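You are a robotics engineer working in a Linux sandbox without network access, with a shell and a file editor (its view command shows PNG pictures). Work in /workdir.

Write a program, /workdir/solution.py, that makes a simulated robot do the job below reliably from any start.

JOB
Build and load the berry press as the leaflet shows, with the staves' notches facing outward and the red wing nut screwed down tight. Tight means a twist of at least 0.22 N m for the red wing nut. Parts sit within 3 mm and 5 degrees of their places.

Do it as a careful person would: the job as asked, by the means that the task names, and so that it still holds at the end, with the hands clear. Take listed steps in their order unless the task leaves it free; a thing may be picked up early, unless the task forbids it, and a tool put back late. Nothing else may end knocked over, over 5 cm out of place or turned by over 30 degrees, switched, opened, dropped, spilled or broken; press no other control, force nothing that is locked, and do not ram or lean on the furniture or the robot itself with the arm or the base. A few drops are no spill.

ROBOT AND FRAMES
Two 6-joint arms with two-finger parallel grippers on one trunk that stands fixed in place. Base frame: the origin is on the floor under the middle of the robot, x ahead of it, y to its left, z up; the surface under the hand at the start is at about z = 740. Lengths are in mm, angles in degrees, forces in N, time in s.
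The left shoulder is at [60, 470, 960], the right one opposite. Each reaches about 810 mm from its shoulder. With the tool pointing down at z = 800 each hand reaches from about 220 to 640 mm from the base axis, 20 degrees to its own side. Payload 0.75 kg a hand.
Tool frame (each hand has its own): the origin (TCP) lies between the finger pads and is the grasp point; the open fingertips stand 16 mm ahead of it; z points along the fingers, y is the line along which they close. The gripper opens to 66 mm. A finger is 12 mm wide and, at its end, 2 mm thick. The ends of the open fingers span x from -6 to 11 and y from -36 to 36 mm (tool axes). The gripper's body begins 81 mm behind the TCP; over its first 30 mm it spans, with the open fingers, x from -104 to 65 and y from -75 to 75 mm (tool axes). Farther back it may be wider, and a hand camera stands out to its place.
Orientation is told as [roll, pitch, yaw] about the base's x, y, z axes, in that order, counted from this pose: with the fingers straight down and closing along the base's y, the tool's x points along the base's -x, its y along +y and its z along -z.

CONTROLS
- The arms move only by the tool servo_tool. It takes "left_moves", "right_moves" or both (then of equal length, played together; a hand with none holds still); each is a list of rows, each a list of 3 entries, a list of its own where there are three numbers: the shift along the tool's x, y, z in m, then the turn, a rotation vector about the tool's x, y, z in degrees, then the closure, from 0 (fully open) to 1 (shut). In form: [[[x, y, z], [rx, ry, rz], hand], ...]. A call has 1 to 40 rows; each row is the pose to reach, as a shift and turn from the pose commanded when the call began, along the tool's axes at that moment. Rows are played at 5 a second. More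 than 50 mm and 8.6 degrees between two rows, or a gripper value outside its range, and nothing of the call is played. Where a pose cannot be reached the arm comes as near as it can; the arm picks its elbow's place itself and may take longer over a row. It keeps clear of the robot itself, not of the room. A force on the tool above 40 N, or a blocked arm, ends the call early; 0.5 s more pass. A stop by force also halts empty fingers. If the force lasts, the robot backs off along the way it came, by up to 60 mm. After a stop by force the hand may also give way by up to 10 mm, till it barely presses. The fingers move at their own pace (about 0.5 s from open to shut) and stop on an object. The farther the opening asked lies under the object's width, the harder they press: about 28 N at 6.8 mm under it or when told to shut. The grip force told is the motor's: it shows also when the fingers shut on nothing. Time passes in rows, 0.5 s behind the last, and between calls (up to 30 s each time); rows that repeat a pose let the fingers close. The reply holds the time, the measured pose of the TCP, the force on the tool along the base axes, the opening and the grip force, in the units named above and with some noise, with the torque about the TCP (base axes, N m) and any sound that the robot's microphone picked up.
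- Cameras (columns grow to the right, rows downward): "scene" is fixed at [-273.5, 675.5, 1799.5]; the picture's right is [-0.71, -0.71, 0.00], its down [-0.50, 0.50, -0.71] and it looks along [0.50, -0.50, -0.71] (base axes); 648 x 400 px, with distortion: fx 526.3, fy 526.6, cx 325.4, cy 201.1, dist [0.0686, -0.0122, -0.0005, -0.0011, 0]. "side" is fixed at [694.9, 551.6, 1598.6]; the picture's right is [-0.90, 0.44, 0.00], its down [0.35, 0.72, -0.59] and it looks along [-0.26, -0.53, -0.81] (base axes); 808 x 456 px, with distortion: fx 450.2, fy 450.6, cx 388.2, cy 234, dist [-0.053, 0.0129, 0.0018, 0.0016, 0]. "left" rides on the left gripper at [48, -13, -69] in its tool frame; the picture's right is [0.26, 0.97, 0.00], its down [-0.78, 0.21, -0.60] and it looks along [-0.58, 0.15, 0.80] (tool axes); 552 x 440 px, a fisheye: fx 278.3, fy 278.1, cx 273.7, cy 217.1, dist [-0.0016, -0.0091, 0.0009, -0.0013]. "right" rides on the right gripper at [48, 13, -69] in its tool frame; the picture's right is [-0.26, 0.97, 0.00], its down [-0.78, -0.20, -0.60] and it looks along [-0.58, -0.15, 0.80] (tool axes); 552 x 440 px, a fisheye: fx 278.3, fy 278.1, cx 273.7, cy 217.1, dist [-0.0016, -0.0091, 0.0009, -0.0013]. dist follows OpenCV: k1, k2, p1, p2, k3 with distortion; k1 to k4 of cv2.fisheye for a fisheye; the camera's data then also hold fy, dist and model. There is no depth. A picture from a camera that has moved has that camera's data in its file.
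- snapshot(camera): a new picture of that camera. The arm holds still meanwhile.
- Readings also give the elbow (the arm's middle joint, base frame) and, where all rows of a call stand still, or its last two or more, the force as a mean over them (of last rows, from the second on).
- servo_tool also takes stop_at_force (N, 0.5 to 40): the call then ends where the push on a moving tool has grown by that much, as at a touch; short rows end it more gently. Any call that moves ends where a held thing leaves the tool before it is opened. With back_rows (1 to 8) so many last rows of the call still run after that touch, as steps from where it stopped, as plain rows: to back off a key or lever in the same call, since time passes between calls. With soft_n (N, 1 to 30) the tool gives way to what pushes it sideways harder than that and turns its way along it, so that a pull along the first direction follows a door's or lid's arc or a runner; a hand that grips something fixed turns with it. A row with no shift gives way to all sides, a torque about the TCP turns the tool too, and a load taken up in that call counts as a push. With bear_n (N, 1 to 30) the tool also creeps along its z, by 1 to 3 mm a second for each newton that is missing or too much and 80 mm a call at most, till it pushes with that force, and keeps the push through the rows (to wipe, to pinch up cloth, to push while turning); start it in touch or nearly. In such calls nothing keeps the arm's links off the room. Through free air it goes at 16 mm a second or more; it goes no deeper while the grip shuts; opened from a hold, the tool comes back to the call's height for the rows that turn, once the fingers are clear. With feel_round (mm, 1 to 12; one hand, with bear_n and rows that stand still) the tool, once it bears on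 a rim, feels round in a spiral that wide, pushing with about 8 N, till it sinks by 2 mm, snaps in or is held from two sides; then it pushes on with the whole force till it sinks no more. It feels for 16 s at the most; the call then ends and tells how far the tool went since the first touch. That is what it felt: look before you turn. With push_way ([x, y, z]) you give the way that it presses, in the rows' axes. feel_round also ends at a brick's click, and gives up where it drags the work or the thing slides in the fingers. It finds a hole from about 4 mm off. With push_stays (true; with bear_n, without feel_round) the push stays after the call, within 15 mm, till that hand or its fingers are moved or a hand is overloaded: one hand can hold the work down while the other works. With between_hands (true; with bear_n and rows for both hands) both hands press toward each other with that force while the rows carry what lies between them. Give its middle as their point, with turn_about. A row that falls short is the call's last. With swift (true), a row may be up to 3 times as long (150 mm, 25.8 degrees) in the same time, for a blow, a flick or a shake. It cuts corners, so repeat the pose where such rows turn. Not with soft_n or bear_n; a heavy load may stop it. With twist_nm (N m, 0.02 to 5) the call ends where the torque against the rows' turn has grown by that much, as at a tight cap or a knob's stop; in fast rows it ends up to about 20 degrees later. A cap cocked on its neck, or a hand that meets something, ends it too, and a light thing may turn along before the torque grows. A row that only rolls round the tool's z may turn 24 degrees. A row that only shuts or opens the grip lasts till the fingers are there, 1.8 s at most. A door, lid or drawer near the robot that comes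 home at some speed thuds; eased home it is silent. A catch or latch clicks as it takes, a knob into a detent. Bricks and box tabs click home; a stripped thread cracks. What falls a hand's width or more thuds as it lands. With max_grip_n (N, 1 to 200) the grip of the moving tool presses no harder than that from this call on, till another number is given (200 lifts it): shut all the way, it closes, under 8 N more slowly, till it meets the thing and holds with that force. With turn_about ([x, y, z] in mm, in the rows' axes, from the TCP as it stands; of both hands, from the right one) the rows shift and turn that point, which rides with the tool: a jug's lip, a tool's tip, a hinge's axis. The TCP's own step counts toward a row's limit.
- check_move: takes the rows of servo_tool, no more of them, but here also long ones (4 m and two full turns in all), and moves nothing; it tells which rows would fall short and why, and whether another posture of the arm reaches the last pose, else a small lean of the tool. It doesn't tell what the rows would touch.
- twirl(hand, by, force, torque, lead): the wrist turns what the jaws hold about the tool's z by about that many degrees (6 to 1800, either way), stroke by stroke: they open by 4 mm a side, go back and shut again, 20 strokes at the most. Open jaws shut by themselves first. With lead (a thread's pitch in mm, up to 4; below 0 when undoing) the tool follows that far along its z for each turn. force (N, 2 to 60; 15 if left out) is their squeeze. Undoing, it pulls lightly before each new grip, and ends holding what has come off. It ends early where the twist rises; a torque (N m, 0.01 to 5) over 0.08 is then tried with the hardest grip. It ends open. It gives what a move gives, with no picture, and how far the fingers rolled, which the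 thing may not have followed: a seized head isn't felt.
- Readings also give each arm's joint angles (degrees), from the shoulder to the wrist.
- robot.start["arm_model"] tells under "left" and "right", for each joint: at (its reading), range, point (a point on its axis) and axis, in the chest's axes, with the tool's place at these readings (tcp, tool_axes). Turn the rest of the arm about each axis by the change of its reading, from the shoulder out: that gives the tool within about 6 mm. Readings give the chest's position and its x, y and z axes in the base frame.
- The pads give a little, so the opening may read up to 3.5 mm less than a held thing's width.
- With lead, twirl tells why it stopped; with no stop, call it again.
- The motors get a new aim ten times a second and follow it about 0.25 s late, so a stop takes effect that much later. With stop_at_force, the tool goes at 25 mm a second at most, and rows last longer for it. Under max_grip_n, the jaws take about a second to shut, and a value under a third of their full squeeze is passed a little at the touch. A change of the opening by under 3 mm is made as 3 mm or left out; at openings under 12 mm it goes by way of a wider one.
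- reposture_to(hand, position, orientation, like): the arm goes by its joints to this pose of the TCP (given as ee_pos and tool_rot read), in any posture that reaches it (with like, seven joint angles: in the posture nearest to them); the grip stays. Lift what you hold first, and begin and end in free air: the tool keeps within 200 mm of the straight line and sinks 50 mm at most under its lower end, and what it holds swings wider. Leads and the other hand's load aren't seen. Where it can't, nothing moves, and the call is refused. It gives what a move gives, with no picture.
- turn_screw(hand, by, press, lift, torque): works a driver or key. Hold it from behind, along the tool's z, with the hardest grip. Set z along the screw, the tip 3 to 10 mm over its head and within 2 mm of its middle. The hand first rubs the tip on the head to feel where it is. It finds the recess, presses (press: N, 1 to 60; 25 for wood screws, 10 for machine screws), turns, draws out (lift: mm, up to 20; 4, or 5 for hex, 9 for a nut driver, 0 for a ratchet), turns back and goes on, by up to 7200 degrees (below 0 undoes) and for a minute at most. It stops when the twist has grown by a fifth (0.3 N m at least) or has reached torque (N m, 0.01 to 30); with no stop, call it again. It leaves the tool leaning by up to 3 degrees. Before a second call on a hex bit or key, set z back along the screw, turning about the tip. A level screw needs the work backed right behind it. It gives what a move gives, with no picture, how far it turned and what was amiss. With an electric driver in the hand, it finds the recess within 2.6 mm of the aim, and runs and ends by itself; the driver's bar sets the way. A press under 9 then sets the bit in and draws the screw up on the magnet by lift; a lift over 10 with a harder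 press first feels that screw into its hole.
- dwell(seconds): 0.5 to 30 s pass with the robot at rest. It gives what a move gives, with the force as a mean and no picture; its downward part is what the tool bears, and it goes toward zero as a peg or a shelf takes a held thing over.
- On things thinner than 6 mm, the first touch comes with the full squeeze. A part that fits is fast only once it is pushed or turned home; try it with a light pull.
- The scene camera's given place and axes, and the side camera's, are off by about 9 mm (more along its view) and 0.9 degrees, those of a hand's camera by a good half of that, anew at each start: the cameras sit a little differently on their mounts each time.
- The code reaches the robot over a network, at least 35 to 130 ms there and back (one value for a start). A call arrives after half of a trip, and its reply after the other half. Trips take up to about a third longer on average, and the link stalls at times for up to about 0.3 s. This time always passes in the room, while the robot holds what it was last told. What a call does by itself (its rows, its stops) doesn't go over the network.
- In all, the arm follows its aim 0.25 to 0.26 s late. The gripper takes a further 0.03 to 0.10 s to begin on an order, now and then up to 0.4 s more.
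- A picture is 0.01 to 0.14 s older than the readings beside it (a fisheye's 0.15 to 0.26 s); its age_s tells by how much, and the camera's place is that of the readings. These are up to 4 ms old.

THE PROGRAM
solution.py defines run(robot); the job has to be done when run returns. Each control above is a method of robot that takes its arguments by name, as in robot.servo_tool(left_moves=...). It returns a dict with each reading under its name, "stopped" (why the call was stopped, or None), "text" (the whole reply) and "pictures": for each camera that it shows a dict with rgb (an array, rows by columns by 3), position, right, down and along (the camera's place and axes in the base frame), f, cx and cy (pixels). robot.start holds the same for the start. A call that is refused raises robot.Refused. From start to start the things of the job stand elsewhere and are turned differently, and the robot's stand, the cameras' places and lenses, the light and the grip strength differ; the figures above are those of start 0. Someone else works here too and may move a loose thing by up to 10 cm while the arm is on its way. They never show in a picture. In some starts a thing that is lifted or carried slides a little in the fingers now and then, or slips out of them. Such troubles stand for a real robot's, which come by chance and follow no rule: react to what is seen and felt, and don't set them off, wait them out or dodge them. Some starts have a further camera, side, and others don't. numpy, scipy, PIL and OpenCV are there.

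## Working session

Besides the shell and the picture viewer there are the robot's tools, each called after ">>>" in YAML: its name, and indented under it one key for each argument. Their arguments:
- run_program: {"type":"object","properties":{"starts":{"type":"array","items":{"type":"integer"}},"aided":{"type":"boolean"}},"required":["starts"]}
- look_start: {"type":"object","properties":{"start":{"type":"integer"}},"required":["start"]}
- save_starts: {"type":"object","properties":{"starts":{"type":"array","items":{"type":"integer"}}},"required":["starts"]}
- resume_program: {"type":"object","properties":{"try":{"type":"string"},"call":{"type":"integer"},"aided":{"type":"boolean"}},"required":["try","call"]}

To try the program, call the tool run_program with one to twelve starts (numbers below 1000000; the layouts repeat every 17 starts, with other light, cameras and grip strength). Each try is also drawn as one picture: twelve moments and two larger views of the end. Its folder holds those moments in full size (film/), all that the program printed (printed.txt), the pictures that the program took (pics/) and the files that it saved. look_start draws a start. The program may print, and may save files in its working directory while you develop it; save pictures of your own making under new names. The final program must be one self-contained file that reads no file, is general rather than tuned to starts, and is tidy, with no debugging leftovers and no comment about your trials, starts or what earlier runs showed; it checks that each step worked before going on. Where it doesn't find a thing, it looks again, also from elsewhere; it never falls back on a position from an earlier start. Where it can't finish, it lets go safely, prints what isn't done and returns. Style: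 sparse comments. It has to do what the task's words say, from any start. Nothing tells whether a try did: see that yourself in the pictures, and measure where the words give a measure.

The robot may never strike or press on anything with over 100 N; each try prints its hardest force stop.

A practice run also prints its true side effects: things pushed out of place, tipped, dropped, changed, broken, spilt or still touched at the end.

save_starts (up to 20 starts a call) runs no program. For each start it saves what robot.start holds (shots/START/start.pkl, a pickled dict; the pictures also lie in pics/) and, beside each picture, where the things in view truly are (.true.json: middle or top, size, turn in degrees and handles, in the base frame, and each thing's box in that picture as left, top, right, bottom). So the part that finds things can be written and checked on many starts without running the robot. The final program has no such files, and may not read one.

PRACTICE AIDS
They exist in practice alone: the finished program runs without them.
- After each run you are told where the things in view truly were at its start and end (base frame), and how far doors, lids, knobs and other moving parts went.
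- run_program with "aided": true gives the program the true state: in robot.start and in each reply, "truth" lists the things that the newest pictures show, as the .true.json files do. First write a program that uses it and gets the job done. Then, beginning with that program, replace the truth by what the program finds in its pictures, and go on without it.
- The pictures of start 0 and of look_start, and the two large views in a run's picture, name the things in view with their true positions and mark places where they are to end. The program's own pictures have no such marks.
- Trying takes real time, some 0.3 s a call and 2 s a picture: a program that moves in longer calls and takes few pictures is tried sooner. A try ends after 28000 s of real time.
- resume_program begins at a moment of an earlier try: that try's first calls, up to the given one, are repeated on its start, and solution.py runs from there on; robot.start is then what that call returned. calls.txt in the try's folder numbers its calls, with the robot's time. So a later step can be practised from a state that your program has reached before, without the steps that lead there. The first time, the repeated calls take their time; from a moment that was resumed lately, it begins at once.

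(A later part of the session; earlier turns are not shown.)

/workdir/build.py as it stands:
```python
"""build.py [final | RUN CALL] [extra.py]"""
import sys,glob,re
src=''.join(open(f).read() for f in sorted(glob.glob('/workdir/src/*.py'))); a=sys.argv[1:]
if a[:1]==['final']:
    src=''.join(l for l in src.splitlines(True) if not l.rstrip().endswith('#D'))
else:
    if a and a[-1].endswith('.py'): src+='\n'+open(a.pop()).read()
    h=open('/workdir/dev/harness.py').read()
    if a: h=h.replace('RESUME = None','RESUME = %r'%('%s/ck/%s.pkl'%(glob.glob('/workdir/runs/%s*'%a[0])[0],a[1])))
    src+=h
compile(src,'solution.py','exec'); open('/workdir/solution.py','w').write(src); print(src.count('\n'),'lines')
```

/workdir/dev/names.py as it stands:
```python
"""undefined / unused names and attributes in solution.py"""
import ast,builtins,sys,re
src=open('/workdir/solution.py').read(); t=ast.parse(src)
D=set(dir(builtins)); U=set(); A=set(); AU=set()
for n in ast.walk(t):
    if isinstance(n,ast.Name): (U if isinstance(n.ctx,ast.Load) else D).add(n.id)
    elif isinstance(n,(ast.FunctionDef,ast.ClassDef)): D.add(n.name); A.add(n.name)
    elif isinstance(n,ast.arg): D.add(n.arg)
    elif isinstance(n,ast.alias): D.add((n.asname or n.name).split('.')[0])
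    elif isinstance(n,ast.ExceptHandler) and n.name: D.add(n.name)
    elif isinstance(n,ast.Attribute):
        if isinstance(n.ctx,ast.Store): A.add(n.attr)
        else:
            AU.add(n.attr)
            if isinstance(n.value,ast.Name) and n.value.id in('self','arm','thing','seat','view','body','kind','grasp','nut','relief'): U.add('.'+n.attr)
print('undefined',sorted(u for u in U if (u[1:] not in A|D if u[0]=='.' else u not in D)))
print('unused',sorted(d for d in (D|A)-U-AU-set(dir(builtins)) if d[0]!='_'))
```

```bash
cd /workdir && python3 build.py && python3 dev/names.py && cp -r src tmp/src_028 && cat dev/harness.py && cat dev/dg.py && cat lg
```

```text
2110 lines
undefined ['.__dict__', '.passed']
unused ['EX', 'camera_pose', 'persistent_id', 'persistent_load', 'reducer_override']


# ---------------------------------------------------------------- dev harness
import pickle as _pk, time as _time, os as _os, traceback as _tb, sys as _sys
np.set_printoptions(precision=1, suppress=True, linewidth=200)
RESUME = None
_S = dict(calls=0, pics=0, t0=_time.time(), log=None, rec=None, clock=0, shows=0)
def log(*a):
    if _S['log'] is None: _S['log'] = open('log.txt', 'w')
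    print('[%d %.0f]' % (_S['calls'], _S['clock']), *['%.2f' % x if isinstance(x, (float, np.floating)) else x for x in a], file=_S['log'], flush=True)
def show(view, bodies):
    _os.makedirs('ov', exist_ok=True); B = list(bodies.values()); th = solids(view, B)
    a = (255 * (view.pic['rgb'][:, :, ::-1] / 255.) ** .7).astype(np.uint8); a = cv2.resize(a, None, fx=2, fy=2, interpolation=cv2.INTER_CUBIC)
    for b in B:
        for s, at in b.parts if b.seen else ():
            t = Trace(view, s, b.placed(view) @ at, th)
            for u, r in zip(t.uv, t.rim): cv2.circle(a, tuple((((u + .5) * 2 - .5) * 16).astype(int).tolist()), 14, (0, 255, 255) if b.held else (0, 0, 255) if r else (255, 0, 255), -1, cv2.LINE_AA, 4)
    _S['shows'] += 1; cv2.imwrite('ov/%03d_%d.jpg' % (_S['calls'], _S['shows']), a[::-1, ::-1], [1, 85])
class _Pk(_pk.Pickler):
    def persistent_id(s, o):
        if isinstance(o, _Rec): return ('robot',)
        if isinstance(o, Kind): return ('kind', [k for k, v in globals().items() if v is o][0])
        if isinstance(o, Grasp): return ('grasp', *[(list(GRASPS).index(k), v.index(o)) for k, v in GRASPS.items() if o in v][0])
        if isinstance(o, Seat): return ('seat', list(SEATS).index(o.kind), SEATS[o.kind].index(o))
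    def reducer_override(s, o):
        if type(o) in (Arm, Thing): return (dict, (), None, None, iter([('__cls', type(o).__name__)] + list(o.__dict__.items())))
        return NotImplemented
def true_error(b, t):
    tr = _S.get('truth') or []; tr = tr.get('things', tr) if isinstance(tr, dict) else tr
    base = [x for x in tr if x['name'] == 'press base']; p = apply(t.T, t.kind.middle)
    c = [x for x in tr if x['name'].split()[-1] == t.kind.name.split()[-1] and norm(x['centre'] - p) < 14]
    if not c or not t.seat: return ''
    B = pose(*base[0]['centre'][:2], TABLE, yaw_of(b.base)) @ pose(y=8.4) if base else b.base
    S = B @ t.seat.at; d = apply(inv(S), c[0]['centre'])
    return 'TRUE%s %s yaw %.1f tilt %s base %s' % ('' if base else '?', d[:3] - [0, 0, t.kind.middle[2]], wrap(c[0]['yaw'] - yaw_of(S), 180), c[0]['tilt'], (B - b.base)[:2, 3])
def mark(b, name):
    _os.makedirs('ck', exist_ok=True); log('MARK', name, 'real %.0f' % (_time.time() - _S['t0']))
    _keep(b)
def _keep(b):
    try: _os.makedirs('ck', exist_ok=True); _Pk(open('ck/%d.pkl' % _S['calls'], 'wb')).dump(b.__dict__)
    except Exception as e: log('NOKEEP', e)
def revive(b):
    _S['b'] = b
    if not RESUME: return b
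    class U(_pk.Unpickler):
        def persistent_load(s, p): return b.arms['left'].robot if p[0] == 'robot' else globals()[p[1]] if p[0] == 'kind' else GRASPS[list(GRASPS)[p[1]]][p[2]] if p[0] == 'grasp' else SEATS[list(SEATS)[p[1]]][p[2]]
    memo = {}
    def back(o):
        if id(o) in memo: return memo[id(o)]
        if isinstance(o, dict) and '__cls' in o:
            x = memo[id(o)] = object.__new__(globals()[o['__cls']]); x.__dict__.update({k: back(v) if k != 'reply' else v for k, v in o.items() if k != '__cls'}); return x
        if isinstance(o, Counter): return o
        if isinstance(o, dict): return {k: back(v) for k, v in o.items()}
        return [back(v) for v in o] if isinstance(o, list) else o
    d = U(open(RESUME, 'rb')).load(); b.__dict__.update(back(d)); _S['calls'] = int(RESUME.split('/')[-1][:-4]); return b
class _Rec:
    def __init__(s, r): s.r, s.start, s.Refused = r, r.start, r.Refused; s.f = open('rec.pkl', 'wb'); _pk.dump({k: v for k, v in r.start.items() if k != 'pictures'}, s.f)
    def __getattr__(s, name):
        def call(**kw):
            try: out = getattr(s.r, name)(**kw)
            except s.Refused as e: log('REFUSED', name, e); _pk.dump((name, kw, None), s.f); raise
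            _S['calls'] += 1; _S['clock'] = out.get('clock', _S['clock'])
            keep = dict(out); _S['truth'] = out.get('truth', _S.get('truth'))
            if out.get('pictures'): keep['pictures'] = {k: dict(p, rgb=cv2.imencode('.png', p['rgb'])[1]) for k, p in out['pictures'].items()}
            keep['call'] = _S['calls']; _pk.dump((name, kw, keep), s.f); s.f.flush()
            if name == 'snapshot' and _S.get('b'): _keep(_S['b'])
            if 'sound' in out['text'].lower() or 'hear' in out['text'].lower(): log('SOUND', [l for l in out['text'].split('\n') if 'sound' in l.lower() or 'hear' in l.lower()])
            return out
        return call
_run = run
def run(robot):
    try: _run(_Rec(robot))
    except Exception: log(_tb.format_exc()); print(_tb.format_exc().split('\n')[-2][:100])
    log('END real %.0f' % (_time.time() - _S['t0']))
"""dg.py RUN : digest of events per start"""
import sys,glob,re,os
for d in sorted(glob.glob('/workdir/runs/%s*'%sys.argv[1])):
    if not os.path.exists(d+'/log.txt'): continue
    ev=[]; k=''; n=0
    for l in open(d+'/log.txt'):
        m=re.match(r'\[(\d+) \d+\] (.*)',l)
        if not m: continue
        c,t=m[1],re.sub(r' +',' ',m[2])
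        if t.startswith('plan'): k=re.match(r'plan (.*?) \d',t)[1].split()[-1]
        e=None
        if t.startswith('SNAGGED'): e='snag'
        elif t.startswith('RECOVER'): e='DROP' if 'dropped' in t else 'recover'
        elif t.startswith('LOST'): e='LOST-'+re.match(r'LOST (.*?) \[',t)[1].split()[-1]
        elif t.startswith('STOPPED') and 'torque' not in t: e='STOP('+('force' if 'force' in t else 'left' if 'left the' in t else t[20:50])+')'
        elif t.startswith('SHORT'): e='short'
        elif 'TRIES' in t: e='tries%s(%s)'%(re.search(r'TRIES (\d+)',t)[1],t.split()[1])
        elif 'AMISS' in t: e='amiss'
        elif t.startswith('NO FREE'): e='noroute'
        elif t.startswith('REFUSED'): e='REFUSED'
        elif t.startswith('RIGHT'): e='RIGHT'
        elif t.startswith('gripped again'): e='regrip'
        elif t.startswith('stroke'): n+=1; last=t
        elif t.startswith('END'): e='real'+t.split()[-1]; k=''
        if e: ev.append('%s:%s@%s'%(k,e,c))
    p=[l.strip() for l in open(d+'/printed.txt') if 'Not fin' in l or 'Error' in l]
    print(os.path.basename(d)[4:],'strokes',n,' '.join(ev),p or '')
#!/bin/bash
# lg RUN [pattern] : compact log
f=$(ls -d /workdir/runs/$1* | head -1)/log.txt
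grep -v '^left_\|^rig\|^  ' $f | grep -E "${2:-.}" | sed -E 's/ +/ /g; s/\[ /[/g; s/ \]/]/g; s/-0\.([] ])/0\1/g; s/\.([] ])/\1/g' | cut -c1-${W:-150}
```

>>> run_program:
  starts: [60,61,62,63,64,65,66,67]
  aided: true

```text
start 60: the program ran to its end; ended at 1368 s after 842 calls; force stops 0; side effects: none; picture: runs/028_start60/film.png
truly, at the start (base frame, mm): press base middle [463.0, 122.0, 848.0], turned 97.0 degrees; oak stave middle [568.0, 492.0, 795.0], turned -116.0 degrees; oak stave middle [549.0, 453.0, 795.0], turned -116.0 degrees; oak stave middle [529.0, 413.0, 795.0], turned -116.0 degrees; oak stave middle [510.0, 374.0, 795.0], turned -116.0 degrees; oak stave middle [490.0, 334.0, 795.0], turned -116.0 degrees; oak stave middle [622.0, 466.0, 795.0], turned -116.0 degrees; oak stave middle [603.0, 426.0, 795.0], turned -116.0 degrees; oak stave middle [583.0, 387.0, 795.0], turned -116.0 degrees; oak stave middle [564.0, 347.0, 795.0], turned -116.0 degrees; oak stave middle [544.0, 308.0, 795.0], turned -116.0 degrees; green hoop middle [353.0, 364.0, 748.0], turned -83.0 degrees; pulp bag middle [374.0, -89.0, 775.0], turned -86.0 degrees; half board middle [286.0, -304.0, 760.0], turned -91.0 degrees; press block middle [461.0, -55.0, 758.0], turned -143.0 degrees; pulp bag middle [304.0, -94.0, 775.0], turned 94.0 degrees
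truly, at the end (base frame, mm): press base middle [433.0, 146.0, 848.0], turned 96.0 degrees; oak stave middle [450.0, 88.0, 837.0], turned 23.0 degrees; oak stave middle [487.0, 151.0, 837.0], turned 96.0 degrees; oak stave middle [472.0, 187.0, 837.0], turned 132.0 degrees; oak stave middle [439.0, 207.0, 837.0], turned 169.0 degrees; oak stave middle [480.0, 114.0, 837.0], turned 59.0 degrees; oak stave middle [371.0, 177.0, 837.0], turned -120.0 degrees; oak stave middle [399.0, 203.0, 837.0], turned -156.0 degrees; oak stave middle [362.0, 140.0, 837.0], turned -84.0 degrees; oak stave middle [378.0, 104.0, 837.0], turned -49.0 degrees; oak stave middle [412.0, 84.0, 837.0], turned -12.0 degrees; green hoop middle [425.0, 146.0, 875.0], turned -84.0 degrees; pulp bag middle [454.0, 150.0, 821.0], turned -84.0 degrees; half board middle [399.0, 143.0, 872.0], turned 96.0 degrees; press block middle [428.0, 121.0, 884.0], turned -85.0 degrees; pulp bag middle [397.0, 144.0, 821.0], turned 96.0 degrees

start 61: the program ran to its end; ended at 1395 s after 885 calls; force stops 1, the hardest at 40 N; side effects: none; picture: runs/028_start61/film.png
truly, at the start (base frame, mm): press base middle [415.0, -19.0, 848.0], turned -96.0 degrees; oak stave middle [541.0, 371.0, 795.0], turned -110.0 degrees; oak stave middle [526.0, 329.0, 795.0], turned -110.0 degrees; oak stave middle [511.0, 288.0, 795.0], turned -110.0 degrees; oak stave middle [497.0, 247.0, 795.0], turned -110.0 degrees; oak stave middle [482.0, 205.0, 795.0], turned -110.0 degrees; oak stave middle [598.0, 351.0, 795.0], turned -110.0 degrees; oak stave middle [583.0, 309.0, 795.0], turned -110.0 degrees; oak stave middle [568.0, 268.0, 795.0], turned -110.0 degrees; oak stave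 middle [553.0, 226.0, 795.0], turned -110.0 degrees; oak stave middle [538.0, 185.0, 795.0], turned -110.0 degrees; green hoop middle [361.0, 201.0, 748.0], turned -89.0 degrees; pulp bag middle [404.0, -219.0, 775.0], turned -92.0 degrees; half board middle [505.0, -501.0, 760.0], turned 159.0 degrees; press block middle [628.0, -226.0, 758.0], turned -2.0 degrees; pulp bag middle [334.0, -216.0, 775.0], turned 88.0 degrees
truly, at the end (base frame, mm): press base middle [348.0, 88.0, 848.0], turned -97.0 degrees; oak stave middle [419.0, 78.0, 837.0], turned 83.0 degrees; oak stave middle [412.0, 117.0, 837.0], turned 118.0 degrees; oak stave middle [330.0, 29.0, 837.0], turned -25.0 degrees; oak stave middle [368.0, 25.0, 837.0], turned 11.0 degrees; oak stave middle [403.0, 44.0, 837.0], turned 47.0 degrees; oak stave middle [344.0, 149.0, 837.0], turned -169.0 degrees; oak stave middle [294.0, 94.0, 837.0], turned -97.0 degrees; oak stave middle [302.0, 56.0, 837.0], turned -61.0 degrees; oak stave middle [384.0, 144.0, 837.0], turned 154.0 degrees; oak stave middle [311.0, 130.0, 837.0], turned -133.0 degrees; green hoop middle [357.0, 86.0, 875.0], turned -96.0 degrees; pulp bag middle [328.0, 91.0, 821.0], turned 83.0 degrees; half board middle [329.0, 89.0, 872.0], turned 83.0 degrees; press block middle [354.0, 64.0, 884.0], turned 83.0 degrees; pulp bag middle [386.0, 84.0, 821.0], turned -97.0 degrees

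start 62: the program ran to its end; ended at 1384 s after 886 calls; force stops 0; side effects: none; picture: runs/028_start62/film.png
truly, at the start (base frame, mm): press base middle [439.0, 118.0, 848.0], turned 96.0 degrees; oak stave middle [506.0, 475.0, 795.0], turned -77.0 degrees; oak stave middle [515.0, 432.0, 795.0], turned -77.0 degrees; oak stave middle [525.0, 389.0, 795.0], turned -77.0 degrees; oak stave middle [535.0, 346.0, 795.0], turned -77.0 degrees; oak stave middle [544.0, 303.0, 795.0], turned -77.0 degrees; oak stave middle [564.0, 488.0, 795.0], turned -77.0 degrees; oak stave middle [574.0, 445.0, 795.0], turned -77.0 degrees; oak stave middle [584.0, 402.0, 795.0], turned -77.0 degrees; oak stave middle [593.0, 359.0, 795.0], turned -77.0 degrees; oak stave middle [603.0, 316.0, 795.0], turned -77.0 degrees; green hoop middle [341.0, 383.0, 748.0], turned -88.0 degrees; pulp bag middle [430.0, -109.0, 775.0], turned -102.0 degrees; half board middle [320.0, -258.0, 760.0], turned -70.0 degrees; press block middle [649.0, 214.0, 758.0], turned -171.0 degrees; pulp bag middle [362.0, -95.0, 775.0], turned 78.0 degrees
truly, at the end (base frame, mm): press base middle [425.0, 130.0, 848.0], turned 94.0 degrees; oak stave middle [479.0, 134.0, 837.0], turned 94.0 degrees; oak stave middle [432.0, 191.0, 837.0], turned 166.0 degrees; oak stave middle [368.0, 88.0, 837.0], turned -49.0 degrees; oak stave middle [402.0, 68.0, 837.0], turned -12.0 degrees; oak stave middle [470.0, 97.0, 837.0], turned 58.0 degrees; oak stave middle [441.0, 71.0, 837.0], turned 22.0 degrees; oak stave middle [465.0, 170.0, 837.0], turned 130.0 degrees; oak stave middle [393.0, 186.0, 838.0], turned -158.0 degrees; oak stave middle [354.0, 124.0, 837.0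], turned -84.0 degrees; oak stave middle [363.0, 162.0, 837.0], turned -121.0 degrees; green hoop middle [416.0, 131.0, 875.0], turned -84.0 degrees; pulp bag middle [389.0, 127.0, 821.0], turned 95.0 degrees; half board middle [388.0, 127.0, 872.0], turned 95.0 degrees; press block middle [419.0, 104.0, 884.0], turned 95.0 degrees; pulp bag middle [445.0, 132.0, 821.0], turned -86.0 degrees

start 63: the program ran to its end; ended at 1535 s after 947 calls; force stops 3, the hardest at 40 N; side effects: none; picture: runs/028_start63/film.png
truly, at the start (base frame, mm): press base middle [397.0, 32.0, 848.0], turned -86.0 degrees; oak stave middle [498.0, 373.0, 795.0], turned -81.0 degrees; oak stave middle [505.0, 330.0, 795.0], turned -81.0 degrees; oak stave middle [511.0, 286.0, 795.0], turned -81.0 degrees; oak stave middle [518.0, 242.0, 795.0], turned -81.0 degrees; oak stave middle [525.0, 199.0, 795.0], turned -81.0 degrees; oak stave middle [558.0, 382.0, 795.0], turned -81.0 degrees; oak stave middle [564.0, 338.0, 795.0], turned -81.0 degrees; oak stave middle [571.0, 295.0, 795.0], turned -81.0 degrees; oak stave middle [577.0, 251.0, 795.0], turned -81.0 degrees; oak stave middle [584.0, 208.0, 795.0], turned -81.0 degrees; green hoop middle [337.0, 300.0, 748.0], turned -106.0 degrees; pulp bag middle [355.0, -167.0, 775.0], turned -91.0 degrees; half board middle [242.0, -337.0, 760.0], turned -81.0 degrees; press block middle [229.0, -29.0, 758.0], turned 172.0 degrees; pulp bag middle [285.0, -166.0, 775.0], turned 89.0 degrees
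truly, at the end (base frame, mm): press base middle [335.0, 92.0, 848.0], turned -86.0 degrees; oak stave middle [392.0, 133.0, 837.0], turned 129.0 degrees; oak stave middle [295.0, 52.0, 837.0], turned -50.0 degrees; oak stave middle [328.0, 32.0, 837.0], turned -12.0 degrees; oak stave middle [396.0, 60.0, 837.0], turned 58.0 degrees; oak stave middle [367.0, 35.0, 837.0], turned 22.0 degrees; oak stave middle [406.0, 97.0, 837.0], turned 94.0 degrees; oak stave middle [280.0, 88.0, 837.0], turned -87.0 degrees; oak stave middle [359.0, 154.0, 837.0], turned 166.0 degrees; oak stave middle [290.0, 126.0, 837.0], turned -122.0 degrees; oak stave middle [320.0, 150.0, 838.0], turned -159.0 degrees; green hoop middle [342.0, 93.0, 875.0], turned -84.0 degrees; pulp bag middle [315.0, 91.0, 821.0], turned 92.0 degrees; half board middle [371.0, 92.0, 872.0], turned -88.0 degrees; press block middle [343.0, 67.0, 884.0], turned -89.0 degrees; pulp bag middle [373.0, 94.0, 821.0], turned -83.0 degrees

start 64: the program ran to its end; ended at 1576 s after 959 calls; force stops 1, the hardest at 40 N; side effects: none; picture: runs/028_start64/film.png
truly, at the start (base frame, mm): press base middle [554.0, 104.0, 848.0], turned -7.0 degrees; oak stave middle [488.0, 451.0, 795.0], turned -81.0 degrees; oak stave middle [495.0, 408.0, 795.0], turned -81.0 degrees; oak stave middle [502.0, 364.0, 795.0], turned -81.0 degrees; oak stave middle [509.0, 321.0, 795.0], turned -81.0 degrees; oak stave middle [516.0, 277.0, 795.0], turned -81.0 degrees; oak stave middle [547.0, 461.0, 795.0], turned -81.0 degrees; oak stave middle [554.0, 417.0, 795.0], turned -81.0 degrees; oak stave middle [561.0, 374.0, 795.0], turned -81.0 degrees; oak stave middle [568.0, 330.0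, 795.0], turned -81.0 degrees; oak stave middle [575.0, 287.0, 795.0], turned -81.0 degrees; green hoop middle [345.0, 379.0, 748.0], turned -100.0 degrees; pulp bag middle [419.0, -144.0, 775.0], turned -109.0 degrees; half board middle [413.0, -291.0, 760.0], turned -10.0 degrees; press block middle [362.0, 94.0, 758.0], turned -40.0 degrees; pulp bag middle [353.0, -121.0, 775.0], turned 71.0 degrees
truly, at the end (base frame, mm): press base middle [418.0, 145.0, 848.0], turned 1.0 degrees; oak stave middle [478.0, 174.0, 837.0], turned 107.0 degrees; oak stave middle [417.0, 216.0, 837.0], turned -179.0 degrees; oak stave middle [358.0, 172.0, 837.0], turned -106.0 degrees; oak stave middle [382.0, 103.0, 837.0], turned -35.0 degrees; oak stave middle [455.0, 103.0, 837.0], turned 37.0 degrees; oak stave middle [478.0, 135.0, 837.0], turned 73.0 degrees; oak stave middle [454.0, 205.0, 837.0], turned 145.0 degrees; oak stave middle [380.0, 203.0, 837.0], turned -143.0 degrees; oak stave middle [359.0, 134.0, 837.0], turned -71.0 degrees; oak stave middle [419.0, 91.0, 837.0], turned 1.0 degrees; green hoop middle [416.0, 154.0, 875.0], turned -179.0 degrees; pulp bag middle [418.0, 183.0, 821.0], turned 1.0 degrees; half board middle [417.0, 181.0, 872.0], turned 1.0 degrees; press block middle [442.0, 154.0, 884.0], turned 1.0 degrees; pulp bag middle [420.0, 124.0, 821.0], turned -179.0 degrees

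start 65: the program ran to its end; ended at 696 s after 426 calls; force stops 1, the hardest at 40 N; side effects: none; picture: runs/028_start65/film.png
truly, at the start (base frame, mm): press base middle [401.0, 84.0, 848.0], turned -88.0 degrees; oak stave middle [481.0, 442.0, 795.0], turned -82.0 degrees; oak stave middle [488.0, 399.0, 795.0], turned -82.0 degrees; oak stave middle [494.0, 355.0, 795.0], turned -82.0 degrees; oak stave middle [500.0, 311.0, 795.0], turned -82.0 degrees; oak stave middle [506.0, 268.0, 795.0], turned -82.0 degrees; oak stave middle [541.0, 450.0, 795.0], turned -82.0 degrees; oak stave middle [547.0, 407.0, 795.0], turned -82.0 degrees; oak stave middle [553.0, 363.0, 795.0], turned -82.0 degrees; oak stave middle [559.0, 320.0, 795.0], turned -82.0 degrees; oak stave middle [565.0, 276.0, 795.0], turned -82.0 degrees; green hoop middle [324.0, 322.0, 748.0], turned -78.0 degrees; pulp bag middle [363.0, -147.0, 775.0], turned -87.0 degrees; half board middle [402.0, -283.0, 760.0], turned -159.0 degrees; press block middle [569.0, -48.0, 758.0], turned -19.0 degrees; pulp bag middle [293.0, -151.0, 775.0], turned 93.0 degrees
truly, at the end (base frame, mm): press base middle [317.0, 57.0, 848.0], turned -92.0 degrees; oak stave middle [513.0, 406.0, 762.0], turned -172.0 degrees; oak stave middle [487.0, 399.0, 795.0], turned -82.0 degrees; oak stave middle [493.0, 355.0, 795.0], turned -82.0 degrees; oak stave middle [499.0, 312.0, 795.0], turned -82.0 degrees; oak stave middle [375.0, 18.0, 838.0], turned 52.0 degrees; oak stave middle [343.0, -4.0, 838.0], turned 15.0 degrees; oak stave middle [547.0, 407.0, 795.0], turned -82.0 degrees; oak stave middle [553.0, 363.0, 795.0], turned -82.0 degrees; oak stave middle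 [559.0, 320.0, 795.0], turned -82.0 degrees; oak stave middle [304.0, -2.0, 838.0], turned -21.0 degrees; green hoop middle [324.0, 322.0, 748.0], turned -78.0 degrees; pulp bag middle [296.0, 57.0, 821.0], turned 88.0 degrees; half board middle [402.0, -283.0, 760.0], turned -159.0 degrees; press block middle [569.0, -48.0, 758.0], turned -19.0 degrees; pulp bag middle [355.0, 55.0, 821.0], turned -90.0 degrees
Not finished: the stave was not found again

start 66: the program ran to its end; ended at 779 s after 484 calls; force stops 1, the hardest at 40 N; side effects: none; picture: runs/028_start66/film.png
truly, at the start (base frame, mm): press base middle [403.0, 82.0, 848.0], turned -97.0 degrees; oak stave middle [558.0, 468.0, 795.0], turned -100.0 degrees; oak stave middle [551.0, 424.0, 795.0], turned -100.0 degrees; oak stave middle [543.0, 381.0, 795.0], turned -100.0 degrees; oak stave middle [536.0, 338.0, 795.0], turned -100.0 degrees; oak stave middle [529.0, 294.0, 795.0], turned -100.0 degrees; oak stave middle [617.0, 458.0, 795.0], turned -100.0 degrees; oak stave middle [610.0, 414.0, 795.0], turned -100.0 degrees; oak stave middle [603.0, 371.0, 795.0], turned -100.0 degrees; oak stave middle [595.0, 328.0, 795.0], turned -100.0 degrees; oak stave middle [588.0, 284.0, 795.0], turned -100.0 degrees; green hoop middle [348.0, 427.0, 748.0], turned -87.0 degrees; pulp bag middle [399.0, -123.0, 775.0], turned -93.0 degrees; half board middle [286.0, -281.0, 760.0], turned -82.0 degrees; press block middle [652.0, -106.0, 758.0], turned -173.0 degrees; pulp bag middle [329.0, -120.0, 775.0], turned 87.0 degrees
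truly, at the end (base frame, mm): press base middle [380.0, 102.0, 848.0], turned -97.0 degrees; oak stave middle [401.0, 40.0, 838.0], turned 11.0 degrees; oak stave middle [451.0, 94.0, 838.0], turned 83.0 degrees; oak stave middle [444.0, 132.0, 837.0], turned 119.0 degrees; oak stave middle [362.0, 44.0, 838.0], turned -24.0 degrees; oak stave middle [435.0, 59.0, 838.0], turned 47.0 degrees; oak stave middle [342.0, 144.0, 838.0], turned -133.0 degrees; oak stave middle [325.0, 108.0, 838.0], turned -98.0 degrees; oak stave middle [333.0, 71.0, 837.0], turned -61.0 degrees; oak stave middle [415.0, 158.0, 837.0], turned 155.0 degrees; oak stave middle [377.0, 162.0, 838.0], turned -170.0 degrees; green hoop middle [388.0, 103.0, 875.0], turned -96.0 degrees; pulp bag middle [416.0, 97.0, 821.0], turned -96.0 degrees; half board middle [416.0, 99.0, 872.0], turned -96.0 degrees; press block middle [652.0, -106.0, 758.0], turned -173.0 degrees; pulp bag middle [359.0, 104.0, 821.0], turned 83.0 degrees
Not finished: no way was found to move the half board

start 67: the program ran to its end; ended at 1215 s after 770 calls; force stops 0; side effects: none; picture: runs/028_start67/film.png
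truly, at the start (base frame, mm): press base middle [341.0, -31.0, 848.0], turned -89.0 degrees; oak stave middle [484.0, 341.0, 795.0], turned -122.0 degrees; oak stave middle [461.0, 304.0, 795.0], turned -122.0 degrees; oak stave middle [437.0, 266.0, 795.0], turned -122.0 degrees; oak stave middle [414.0, 229.0, 795.0], turned -122.0 degrees; oak stave middle [391.0, 191.0, 795.0], turned -122.0 degrees; oak stave middle [535.0, 310.0, 795.0], turned -122.0 degrees; oak stave middle [512.0, 272.0, 795.0], turned -122.0 degrees; oak stave middle [489.0, 235.0, 795.0], turned -122.0 degrees; oak stave middle [466.0, 197.0, 795.0], turned -122.0 degrees; oak stave middle [442.0, 160.0, 795.0], turned -122.0 degrees; green hoop middle [247.0, 248.0, 748.0], turned -104.0 degrees; pulp bag middle [299.0, -260.0, 775.0], turned -93.0 degrees; half board middle [238.0, -477.0, 760.0], turned -73.0 degrees; press block middle [443.0, -427.0, 758.0], turned 111.0 degrees; pulp bag middle [229.0, -256.0, 775.0], turned 87.0 degrees
truly, at the end (base frame, mm): press base middle [290.0, 42.0, 848.0], turned -88.0 degrees; oak stave middle [320.0, -17.0, 837.0], turned 19.0 degrees; oak stave middle [349.0, 81.0, 837.0], turned 128.0 degrees; oak stave middle [278.0, 100.0, 838.0], turned -160.0 degrees; oak stave middle [249.0, 4.0, 837.0], turned -52.0 degrees; oak stave middle [350.0, 7.0, 837.0], turned 56.0 degrees; oak stave middle [362.0, 44.0, 837.0], turned 92.0 degrees; oak stave middle [316.0, 102.0, 838.0], turned 165.0 degrees; oak stave middle [246.0, 77.0, 837.0], turned -124.0 degrees; oak stave middle [236.0, 40.0, 837.0], turned -88.0 degrees; oak stave middle [281.0, -18.0, 837.0], turned -15.0 degrees; green hoop middle [299.0, 44.0, 875.0], turned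 -88.0 degrees; pulp bag middle [327.0, 43.0, 821.0], turned -88.0 degrees; half board middle [327.0, 42.0, 872.0], turned -87.0 degrees; press block middle [300.0, 18.0, 884.0], turned -89.0 degrees; pulp bag middle [270.0, 41.0, 821.0], turned 92.0 degrees
```

```bash
cd /workdir && python3 dev/dg.py 028 && ./lg 028_start65 | tail -42
```

```text
start60 strokes 14 bag:amiss@81 bag:amiss@108 hoop:amiss@475 :real1882@842 
start61 strokes 13 :STOP(force)@77 bag:amiss@109 bag:amiss@129 bag:amiss@147 bag:amiss@177 bag:amiss@201 bag:amiss@201 bag:amiss@221 stave:tries6(0.42)@275 hoop:amiss@455 nut:snag@705 :real1951@885 
start62 strokes 13 bag:LOST-bag@58 bag:LOST-bag@62 bag:amiss@103 bag:amiss@163 bag:amiss@183 board:snag@537 board:snag@569 board:snag@590 :real2004@886 
start63 strokes 13 :STOP(force)@60 :STOP(force)@63 :STOP(force)@66 bag:amiss@156 bag:amiss@156 stave:snag@297 board:snag@453 block:LOST-block@702 :real2286@947 
start64 strokes 14 :STOP(ow 9 (left hand): the arm was )@71 :STOP(force)@81 bag:LOST-bag@90 bag:LOST-bag@96 bag:amiss@128 hoop:amiss@420 board:snag@534 hoop:amiss@599 hoop:amiss@619 hoop:amiss@641 :real2081@959 
start65 strokes 0 :STOP(force)@136 bag:amiss@172 bag:amiss@191 bag:amiss@249 bag:amiss@272 stave:STOP(left)@354 stave:DROP@354 stave:LOST-stave@358 :real1022@426 ['Not finished: the stave was not found again']
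start66 strokes 0 :STOP(force)@52 bag:snag@110 bag:amiss@125 board:snag@407 :real1115@484 ['Not finished: no way was found to move the half board']
start67 strokes 13 bag:amiss@92 bag:amiss@139 block:amiss@521 block:amiss@547 :real2052@770 
[351 598] settled [-0.8 0.5 -0.9 0 0.1 -0.2]
[352 599] gripped 7.50 8.60 28.20 [1 -0.5 0.7 0.1 -0.2 0.1]
[354 604] STOPPED stopped in row 11 (left hand): the held thing left the tool; the commanded pose is now the measured one
[354 604] RECOVER stave held dropped [504.6 348.2 966.5] 0.00
[358 611] LOST stave [501.6 346.9 748]
[359 614] arrived [-0.8 -0.7 2.9 -0.1 -0.4 0.4]
[361 616] arrived [-0.3 0.6 2.6 -0.4 -0.4 -0.2]
[363 618] arrived [-2.2 1.1 1.7 0.1 -0.2 0]
[365 620] arrived [-0.7 0.1 -0.2 -0.1 -0.4 0.2]
[367 623] arrived [-2 -0.2 6.2 0 -1 -0.2]
[369 625] arrived [0.2 0.4 -0.1 0 -0.3 0.2]
[371 627] arrived [0.9 -2 2.3 -0.4 -0.1 -0.2]
[373 629] arrived [0.9 -0.2 1.5 -0.1 -0.1 -0.1]
[375 632] arrived [1.4 0.5 -1.5 0.3 -0.1 0.2]
[377 634] arrived [-2.3 0 -1 0 0.1 0.1]
[379 638] arrived [-1.6 0.2 2.3 0 -1.3 -0.1]
[380 640] arrived [1.2 1.3 -1.8 -0.2 -0.2 -0.6]
[382 642] arrived [1.8 1.4 3.8 0.4 -1.1 -0.2]
[384 643] arrived [3.7 1.1 -1.8 -0.2 0 -0.5]
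[386 646] arrived [3.7 1.7 -2.4 -0.1 0.3 -0.5]
[388 648] arrived [4.9 -0.8 -2.9 -0.4 0.1 -0.6]
[390 650] arrived [-0.1 -0.6 -3.2 -0.1 0 -0.4]
[392 653] arrived [-0.1 0.7 1.5 -0.3 -0.8 -0.3]
[393 655] arrived [-1.7 0.1 2.7 0.3 -0.2 0.1]
[395 657] arrived [-1.9 -1.8 3.2 -0.1 -0.4 -0.1]
[397 659] arrived [0.2 -1.9 2.1 -0.4 -0.3 -0.1]
[399 661] arrived [0.6 0.9 2.9 -0.2 -0.3 -0.1]
[401 664] arrived [2.5 -1.9 -2.4 -0.2 0 0.5]
[403 666] arrived [-1.1 0.7 -2.5 0 0.4 0.2]
[405 669] arrived [0.2 -0.9 1.5 -0.4 -1.1 -0.2]
[407 671] arrived [0.8 0.4 0.4 -0.3 -0.5 0.2]
[409 675] arrived [-1.7 -0.2 5.6 0.1 -1.1 -0.3]
[410 676] arrived [-0.4 0.2 -2.5 -0.2 0.1 -0.4]
[412 679] arrived [1.9 -0.2 -1.3 0 -0.5 -0.5]
[414 681] arrived [2.9 -0.4 5.4 0.7 -0.7 -0.4]
[416 683] arrived [5 0.4 -2.5 -0.2 0 -0.3]
[418 686] arrived [4.7 -2.3 -5.1 0 0.3 -0.6]
[420 688] arrived [1.4 -2.6 -5.9 -0.4 0.3 -0.4]
[422 690] arrived [0.3 0.9 1.9 0.1 -1 -0.2]
[424 692] arrived [0.2 1.5 -3.2 -0.1 0.2 -0.6]
[426 696] arrived [-2.8 0.6 3 -0.6 -0.8 -0.4]
[426 696] END real 1022
```

```bash
cd /workdir && ./lg 028_start66 | tail -50
```

```text
[433 697] aim 0.62 [-0.1 0.6 0 0.1 -0.1 -0.1]
[433 697] gate [0.4 -0.9 0.7 -2.1 -0.1 0]
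[434 700] sunk to 0.50 [-0.3 -1.6 -2.4 -2 0.3 -0.4] [2 6.6 5]
[437 703] settled [0.2 0.4 0 0.3 -0.1 0]
[442 709] PLACED half board score 0.79 [-0.1 -0.2 0.1 1 0.1]
[442 709] seated half board score 0.76 [0 -0.4 0 0 0.1] TRUE [0 0 0] yaw -0.9 tilt 0 base [-3.2 -3.9]
[442 709] plan half board 0 cost 4.2 12 [34, 97]
[442 709] move left 34 lean 12 [364.6 107.9 852] [418.9 102.1 852] True
[444 717] arrived [-0.6 -0.1 3.8 -0.1 -1 0.3]
[446 724] arrived [-1 -1.8 1.7 -0.2 -0.2 0.1]
[447 724] sight half board score 0.79 merit 0.65 [-0.4 0.7 0 -0.5 0.2 -0.1] [-1.3 1 -0.3 -0.2 0.2 -0.1]
[448 726] settled [0.2 0.7 -0.1 -0.2 -0.1 0.2]
[450 729] settled [-0.5 0.1 1.7 0.4 -0.1 -0.3]
[451 730] gripped 14.50 15 32.40 [0.6 -0.5 -1.7 -0.7 0.2 0.4]
[454 740] arrived [-0.4 -1 12.6 -1 -1.1 -0.1]
[455 740] grip 0.53 0.57 [-0.5 0.3 -0.4 -1.1 -0.2 0.1]
[455 740] aim 0.59 [0.6 -1.7 1.5 0.4 0 -0.3]
[457 744] settled [0 -0.2 0.9 -0.2 -0.2 0.1]
[458 744] grip 0.47 0.48 [-0.2 0 0.5 0 -0.2 -0.1]
[458 744] aim 0.63 [-0.5 0.8 -0.1 0.1 -0.2 -0.2]
[458 744] gate [0.4 -1 0.5 -0.3 0.2 0.4]
[459 746] settled [0.3 -0.4 -0.2 -0.2 0.2 0.1]
[460 746] grip 0.47 0.48 [-0.1 -0.1 0.3 -0.1 -0.2 0]
[460 746] aim 0.64 [-0.4 -0.1 0 0 -0.2 -0.1]
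[460 746] gate [0.7 -0.2 -0.5 -0.1 0.6 0.1]
[461 747] sunk to 32 [0.7 0.3 -38.6 0.1 0.6 0.1] [8.2 -8.3 0.9]
[462 748] settled [0.2 -0.4 0 -0.1 0.8 0.1]
[463 749] sunk to 32 [-0.3 -0.6 -35.1 -0.2 0.9 0] [12.1 -10.2 2.5]
[463 749] settled [-0.3 -0.6 0 -0.2 0.9 0]
[464 751] sunk to 32 [-0.6 -0.8 -31.2 -0.2 1 -0.1] [5.6 -5.2 3.2]
[465 752] sunk to 29 [-0.9 -0.3 -29.9 -0.1 1.1 -0.1] [-4.1 3.5 0.8]
[466 752] grip 0.47 0.47 [0 0 -0.3 0.1 -0.1 -0.1]
[467 753] settled [0.1 -0.6 -0.2 -0.1 0.8 -0.1]
[468 754] sunk to 24 [0.2 1.3 -24 0.3 0.9 -0.2] [4.1 -4.7 2.8]
[469 754] grip 0.45 0.45 [0 0 0 0 0 0]
[470 756] settled [0.4 -0.5 -0.2 0 0.7 0.2]
[471 757] sunk to 18 [-1.6 0.8 -19.5 0.3 1.2 0.1] [2.6 -1.8 3.9]
[472 757] grip 0.44 0.44 [0 0 0 0 0.1 0]
[473 758] settled [0.1 -0.1 0.7 0 0.7 0.1]
[475 760] settled [-0.2 -0.4 -1 -0.2 1.3 0]
[476 760] grip 0.43 0.43 [0.1 0 0 0 0.1 0]
[476 760] aim 0.62 [-0.2 0.3 -0.2 0.1 0.3 0.1]
[476 760] gate [0.2 -0.8 -0.8 -0.4 1 -0.1]
[477 763] sunk to 0.50 [-0.1 -1.1 -2.1 -0.2 1.3 -0.3] [2 -1.7 4.2]
[478 764] settled [-0.3 -0.3 0.8 0.1 -0.2 -0.1]
[483 770] PLACED half board score 0.80 [-0.5 -0.3 -0.4 0.7 0.2]
[483 770] seated half board score 0.80 [-0.6 -0.4 0 0 0.3] TRUE [-0.8 0.2 0] yaw 0.1 tilt 0 base [-3.2 -3.9]
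[483 770] plan half board 1 cost inf 29 [97]
[484 779] arrived [-1.2 1.2 5.2 0.2 -1.2 0.2]
[484 779] END real 1115
```

```bash
cd /workdir && for s in 60 61 62 63 64 65 66 67; do echo "== $s"; W=135 ./lg 028_start$s '(seated|mate|after all) pulp' | sed 's/pulp bag //; s/ base .*//; s/score //' | head -14; done
```

```text
== 60
[81 157] seated 0.83 [-2.1 -0.3 0 0 -0.1] AMISS TRUE [-1.9 0.2 0] yaw 0.4 tilt 0
[83 159] fine after all [-1.8 -0.2 -0.1 0.7 0] TRUE [-1.9 0.2 0] yaw 0.4 tilt 0
[108 196] seated 0.67 [1.8 -1 0 0 1.2] AMISS TRUE [1.5 -1.9 0] yaw 0.4 tilt 0
[108 196] mate 0.66 [-1.2 -0.7 0 0 -0.6] TRUE [-1.9 0.2 0] yaw 0.4 tilt 0
[110 200] fine after all [0.9 -1.7 -0.7 0.6 0] TRUE [1.5 -1.9 0] yaw 0.4 tilt 0
== 61
[109 199] seated 0.82 [2.1 0.8 0 0 -1.1] AMISS TRUE [1.2 0.6 0] yaw -0.9 tilt 0
[129 227] seated 0.86 [-2.1 0.6 0 0 1.5] AMISS TRUE [-2.9 1 0] yaw 2.1 tilt 0
[147 246] seated 0.85 [-1.9 -0.3 0 0 -0.4] AMISS TRUE [-1.7 0.2 0] yaw 0.1 tilt 0
[149 248] fine after all [-1.7 -0.3 0 0.6 -0.3] TRUE [-1.7 0.2 0] yaw 0.1 tilt 0
[177 290] mate 0.72 [-0.5 -0.3 0 0 -2] TRUE [-1.7 0.2 0] yaw 0.1 tilt 0
[177 290] seated 0.76 [2.3 -0.2 0 0 -0.6] AMISS TRUE [3.5 -0.5 0] yaw -0.9 tilt 0
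[201 323] mate 0.68 [-2.4 0 0 0 0.4] AMISS TRUE [-1.7 0.2 0] yaw 0.1 tilt 0
[201 323] seated 0.83 [-3.5 0.4 0 0 1.6] AMISS TRUE [-2.6 -0.3 0] yaw 2.1 tilt 0
[221 346] mate 0.67 [-2.2 -0.1 0 0 0.7] AMISS TRUE [-1.7 0.2 0] yaw 0.1 tilt 0
[221 346] seated 0.79 [1.3 -0.8 0 0 0.4] TRUE [1.5 -0.8 0] yaw 0.1 tilt 0
== 62
[103 199] seated 0.68 [-2.5 0.9 0 0 0.5] AMISS TRUE [-3.3 0.2 0] yaw 2.5 tilt 0
[119 217] seated 0.80 [-0.8 -0.9 0 0 -0.3] TRUE [-0.4 -1 0] yaw -0.5 tilt 0
[163 288] seated 0.68 [0.3 -2.1 0 0 -0.8] AMISS TRUE [-0.3 -2.8 0] yaw 0.5 tilt 0
[163 288] mate 0.67 [-1.4 -0.7 0 0 1] TRUE [-0.4 -1 0] yaw -0.5 tilt 0
[183 310] seated 0.66 [-0.2 -2 0 0 1.2] AMISS TRUE [-0.2 -1.8 0] yaw 0.5 tilt 0
[183 310] mate 0.75 [-1 -1.1 0 0 0.8] TRUE [-0.4 -1 0] yaw -0.5 tilt 0
[185 312] fine after all [0.2 -1.8 0.1 2 0.4] TRUE [-0.2 -1.8 0] yaw 0.5 tilt 0
== 63
[125 219] seated 0.79 [1.4 -0.6 0 0 -0.1] TRUE [1.3 -0.9 0] yaw 0.5 tilt 0
[156 266] mate 0.63 [1.9 -0.1 0 0 -1.5] AMISS TRUE [1.3 -0.9 0] yaw 0.5 tilt 0
[156 266] seated 0.71 [-3 0.3 0 0 -1.3] AMISS TRUE [-1.7 0 0] yaw -0.5 tilt 0
[174 293] seated 0.82 [0.6 -0.4 0 0 0.5] TRUE [-0.7 0.2 0] yaw 1.5 tilt 0
[174 293] mate 0.63 [-1.7 -0.4 0 0 -1.5] TRUE [-1.7 0 0] yaw -0.5 tilt 0
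== 64
[128 254] seated 0.79 [1.5 -1.2 0 0 0.3] AMISS TRUE [1.4 -1.1 0] yaw -0.1 tilt 0
[153 287] seated 0.74 [-0.3 0.6 0 0 0.3] TRUE [-1.6 0.9 0] yaw -0.1 tilt 0
[199 366] seated 0.81 [-0.3 0.1 0 0 -0.3] TRUE [0.8 0.1 0] yaw -0.1 tilt 0
[199 366] mate 0.72 [-1.5 0.6 0 0 0.3] TRUE [-1.6 0.9 0] yaw -0.1 tilt 0
== 65
[172 343] seated 0.78 [2.5 1.4 0 0 0.3] AMISS TRUE [1.1 1.2 0] yaw 0.8 tilt 0
[191 364] seated 0.80 [2.1 1.1 0 0 0.9] AMISS TRUE [1.2 0.2 0] yaw 1.8 tilt 0
[215 389] seated 0.81 [1.4 0.9 0 0 2.1] TRUE [0.2 0.2 0] yaw 2.8 tilt 0
[249 432] mate 0.67 [1.3 1.2 0 0 1.3] TRUE [0.2 0.2 0] yaw 2.8 tilt 0
[249 432] seated 0.66 [-2.6 -0.3 0 0 -1] AMISS TRUE [-2 -0.2 0] yaw -0.2 tilt 0
[272 464] mate 0.67 [1 1.4 0 0 3.7] AMISS TRUE [0.2 0.2 0] yaw 2.8 tilt 0
[272 464] seated 0.79 [-0.5 -1 0 0 0.6] TRUE [-1 -0.1 0] yaw 0.8 tilt 0
[275 474] fine after all [1.6 0.6 -0.3 0.3 1.9] TRUE [0.2 0.2 0] yaw 2.8 tilt 0
== 66
[84 157] seated 0.74 [0.4 -0.9 0 0 0.4] TRUE [1.1 -1.6 0] yaw 0.1 tilt 0
[125 216] seated 0.71 [-2.6 1.5 0 0 1.4] AMISS TRUE [-1.3 0.9 0] yaw 1.1 tilt 0
[125 216] mate 0.64 [1.3 -1.4 0 0 -0.1] TRUE [1.1 -1.6 0] yaw 0.1 tilt 0
[145 244] seated 0.82 [-1.6 0.4 0 0 -0.2] TRUE [-1.2 -0.1 0] yaw -0.9 tilt 0
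[145 244] mate 0.69 [0.9 -1.2 0 0 0.8] TRUE [1.1 -1.6 0] yaw 0.1 tilt 0
== 67
[92 166] seated 0.76 [2.7 1 0 0 -0.2] AMISS TRUE [1.9 1.1 0] yaw -0.3 tilt 0
[112 188] seated 0.77 [1 -0.8 0 0 -0.2] TRUE [0.8 -0.9 0] yaw 0.7 tilt 0
[139 229] seated 0.68 [-2.1 0 0 0 0.1] AMISS TRUE [-0.5 -0.1 0] yaw 0.7 tilt 0
[139 229] mate 0.61 [1.2 -0.8 0 0 -1] TRUE [0.8 -0.9 0] yaw 0.7 tilt 0
[142 238] fine after all [-0.8 -0.6 -0.2 0.1 0.2] TRUE [-0.5 -0.1 0] yaw 0.7 tilt 0
```

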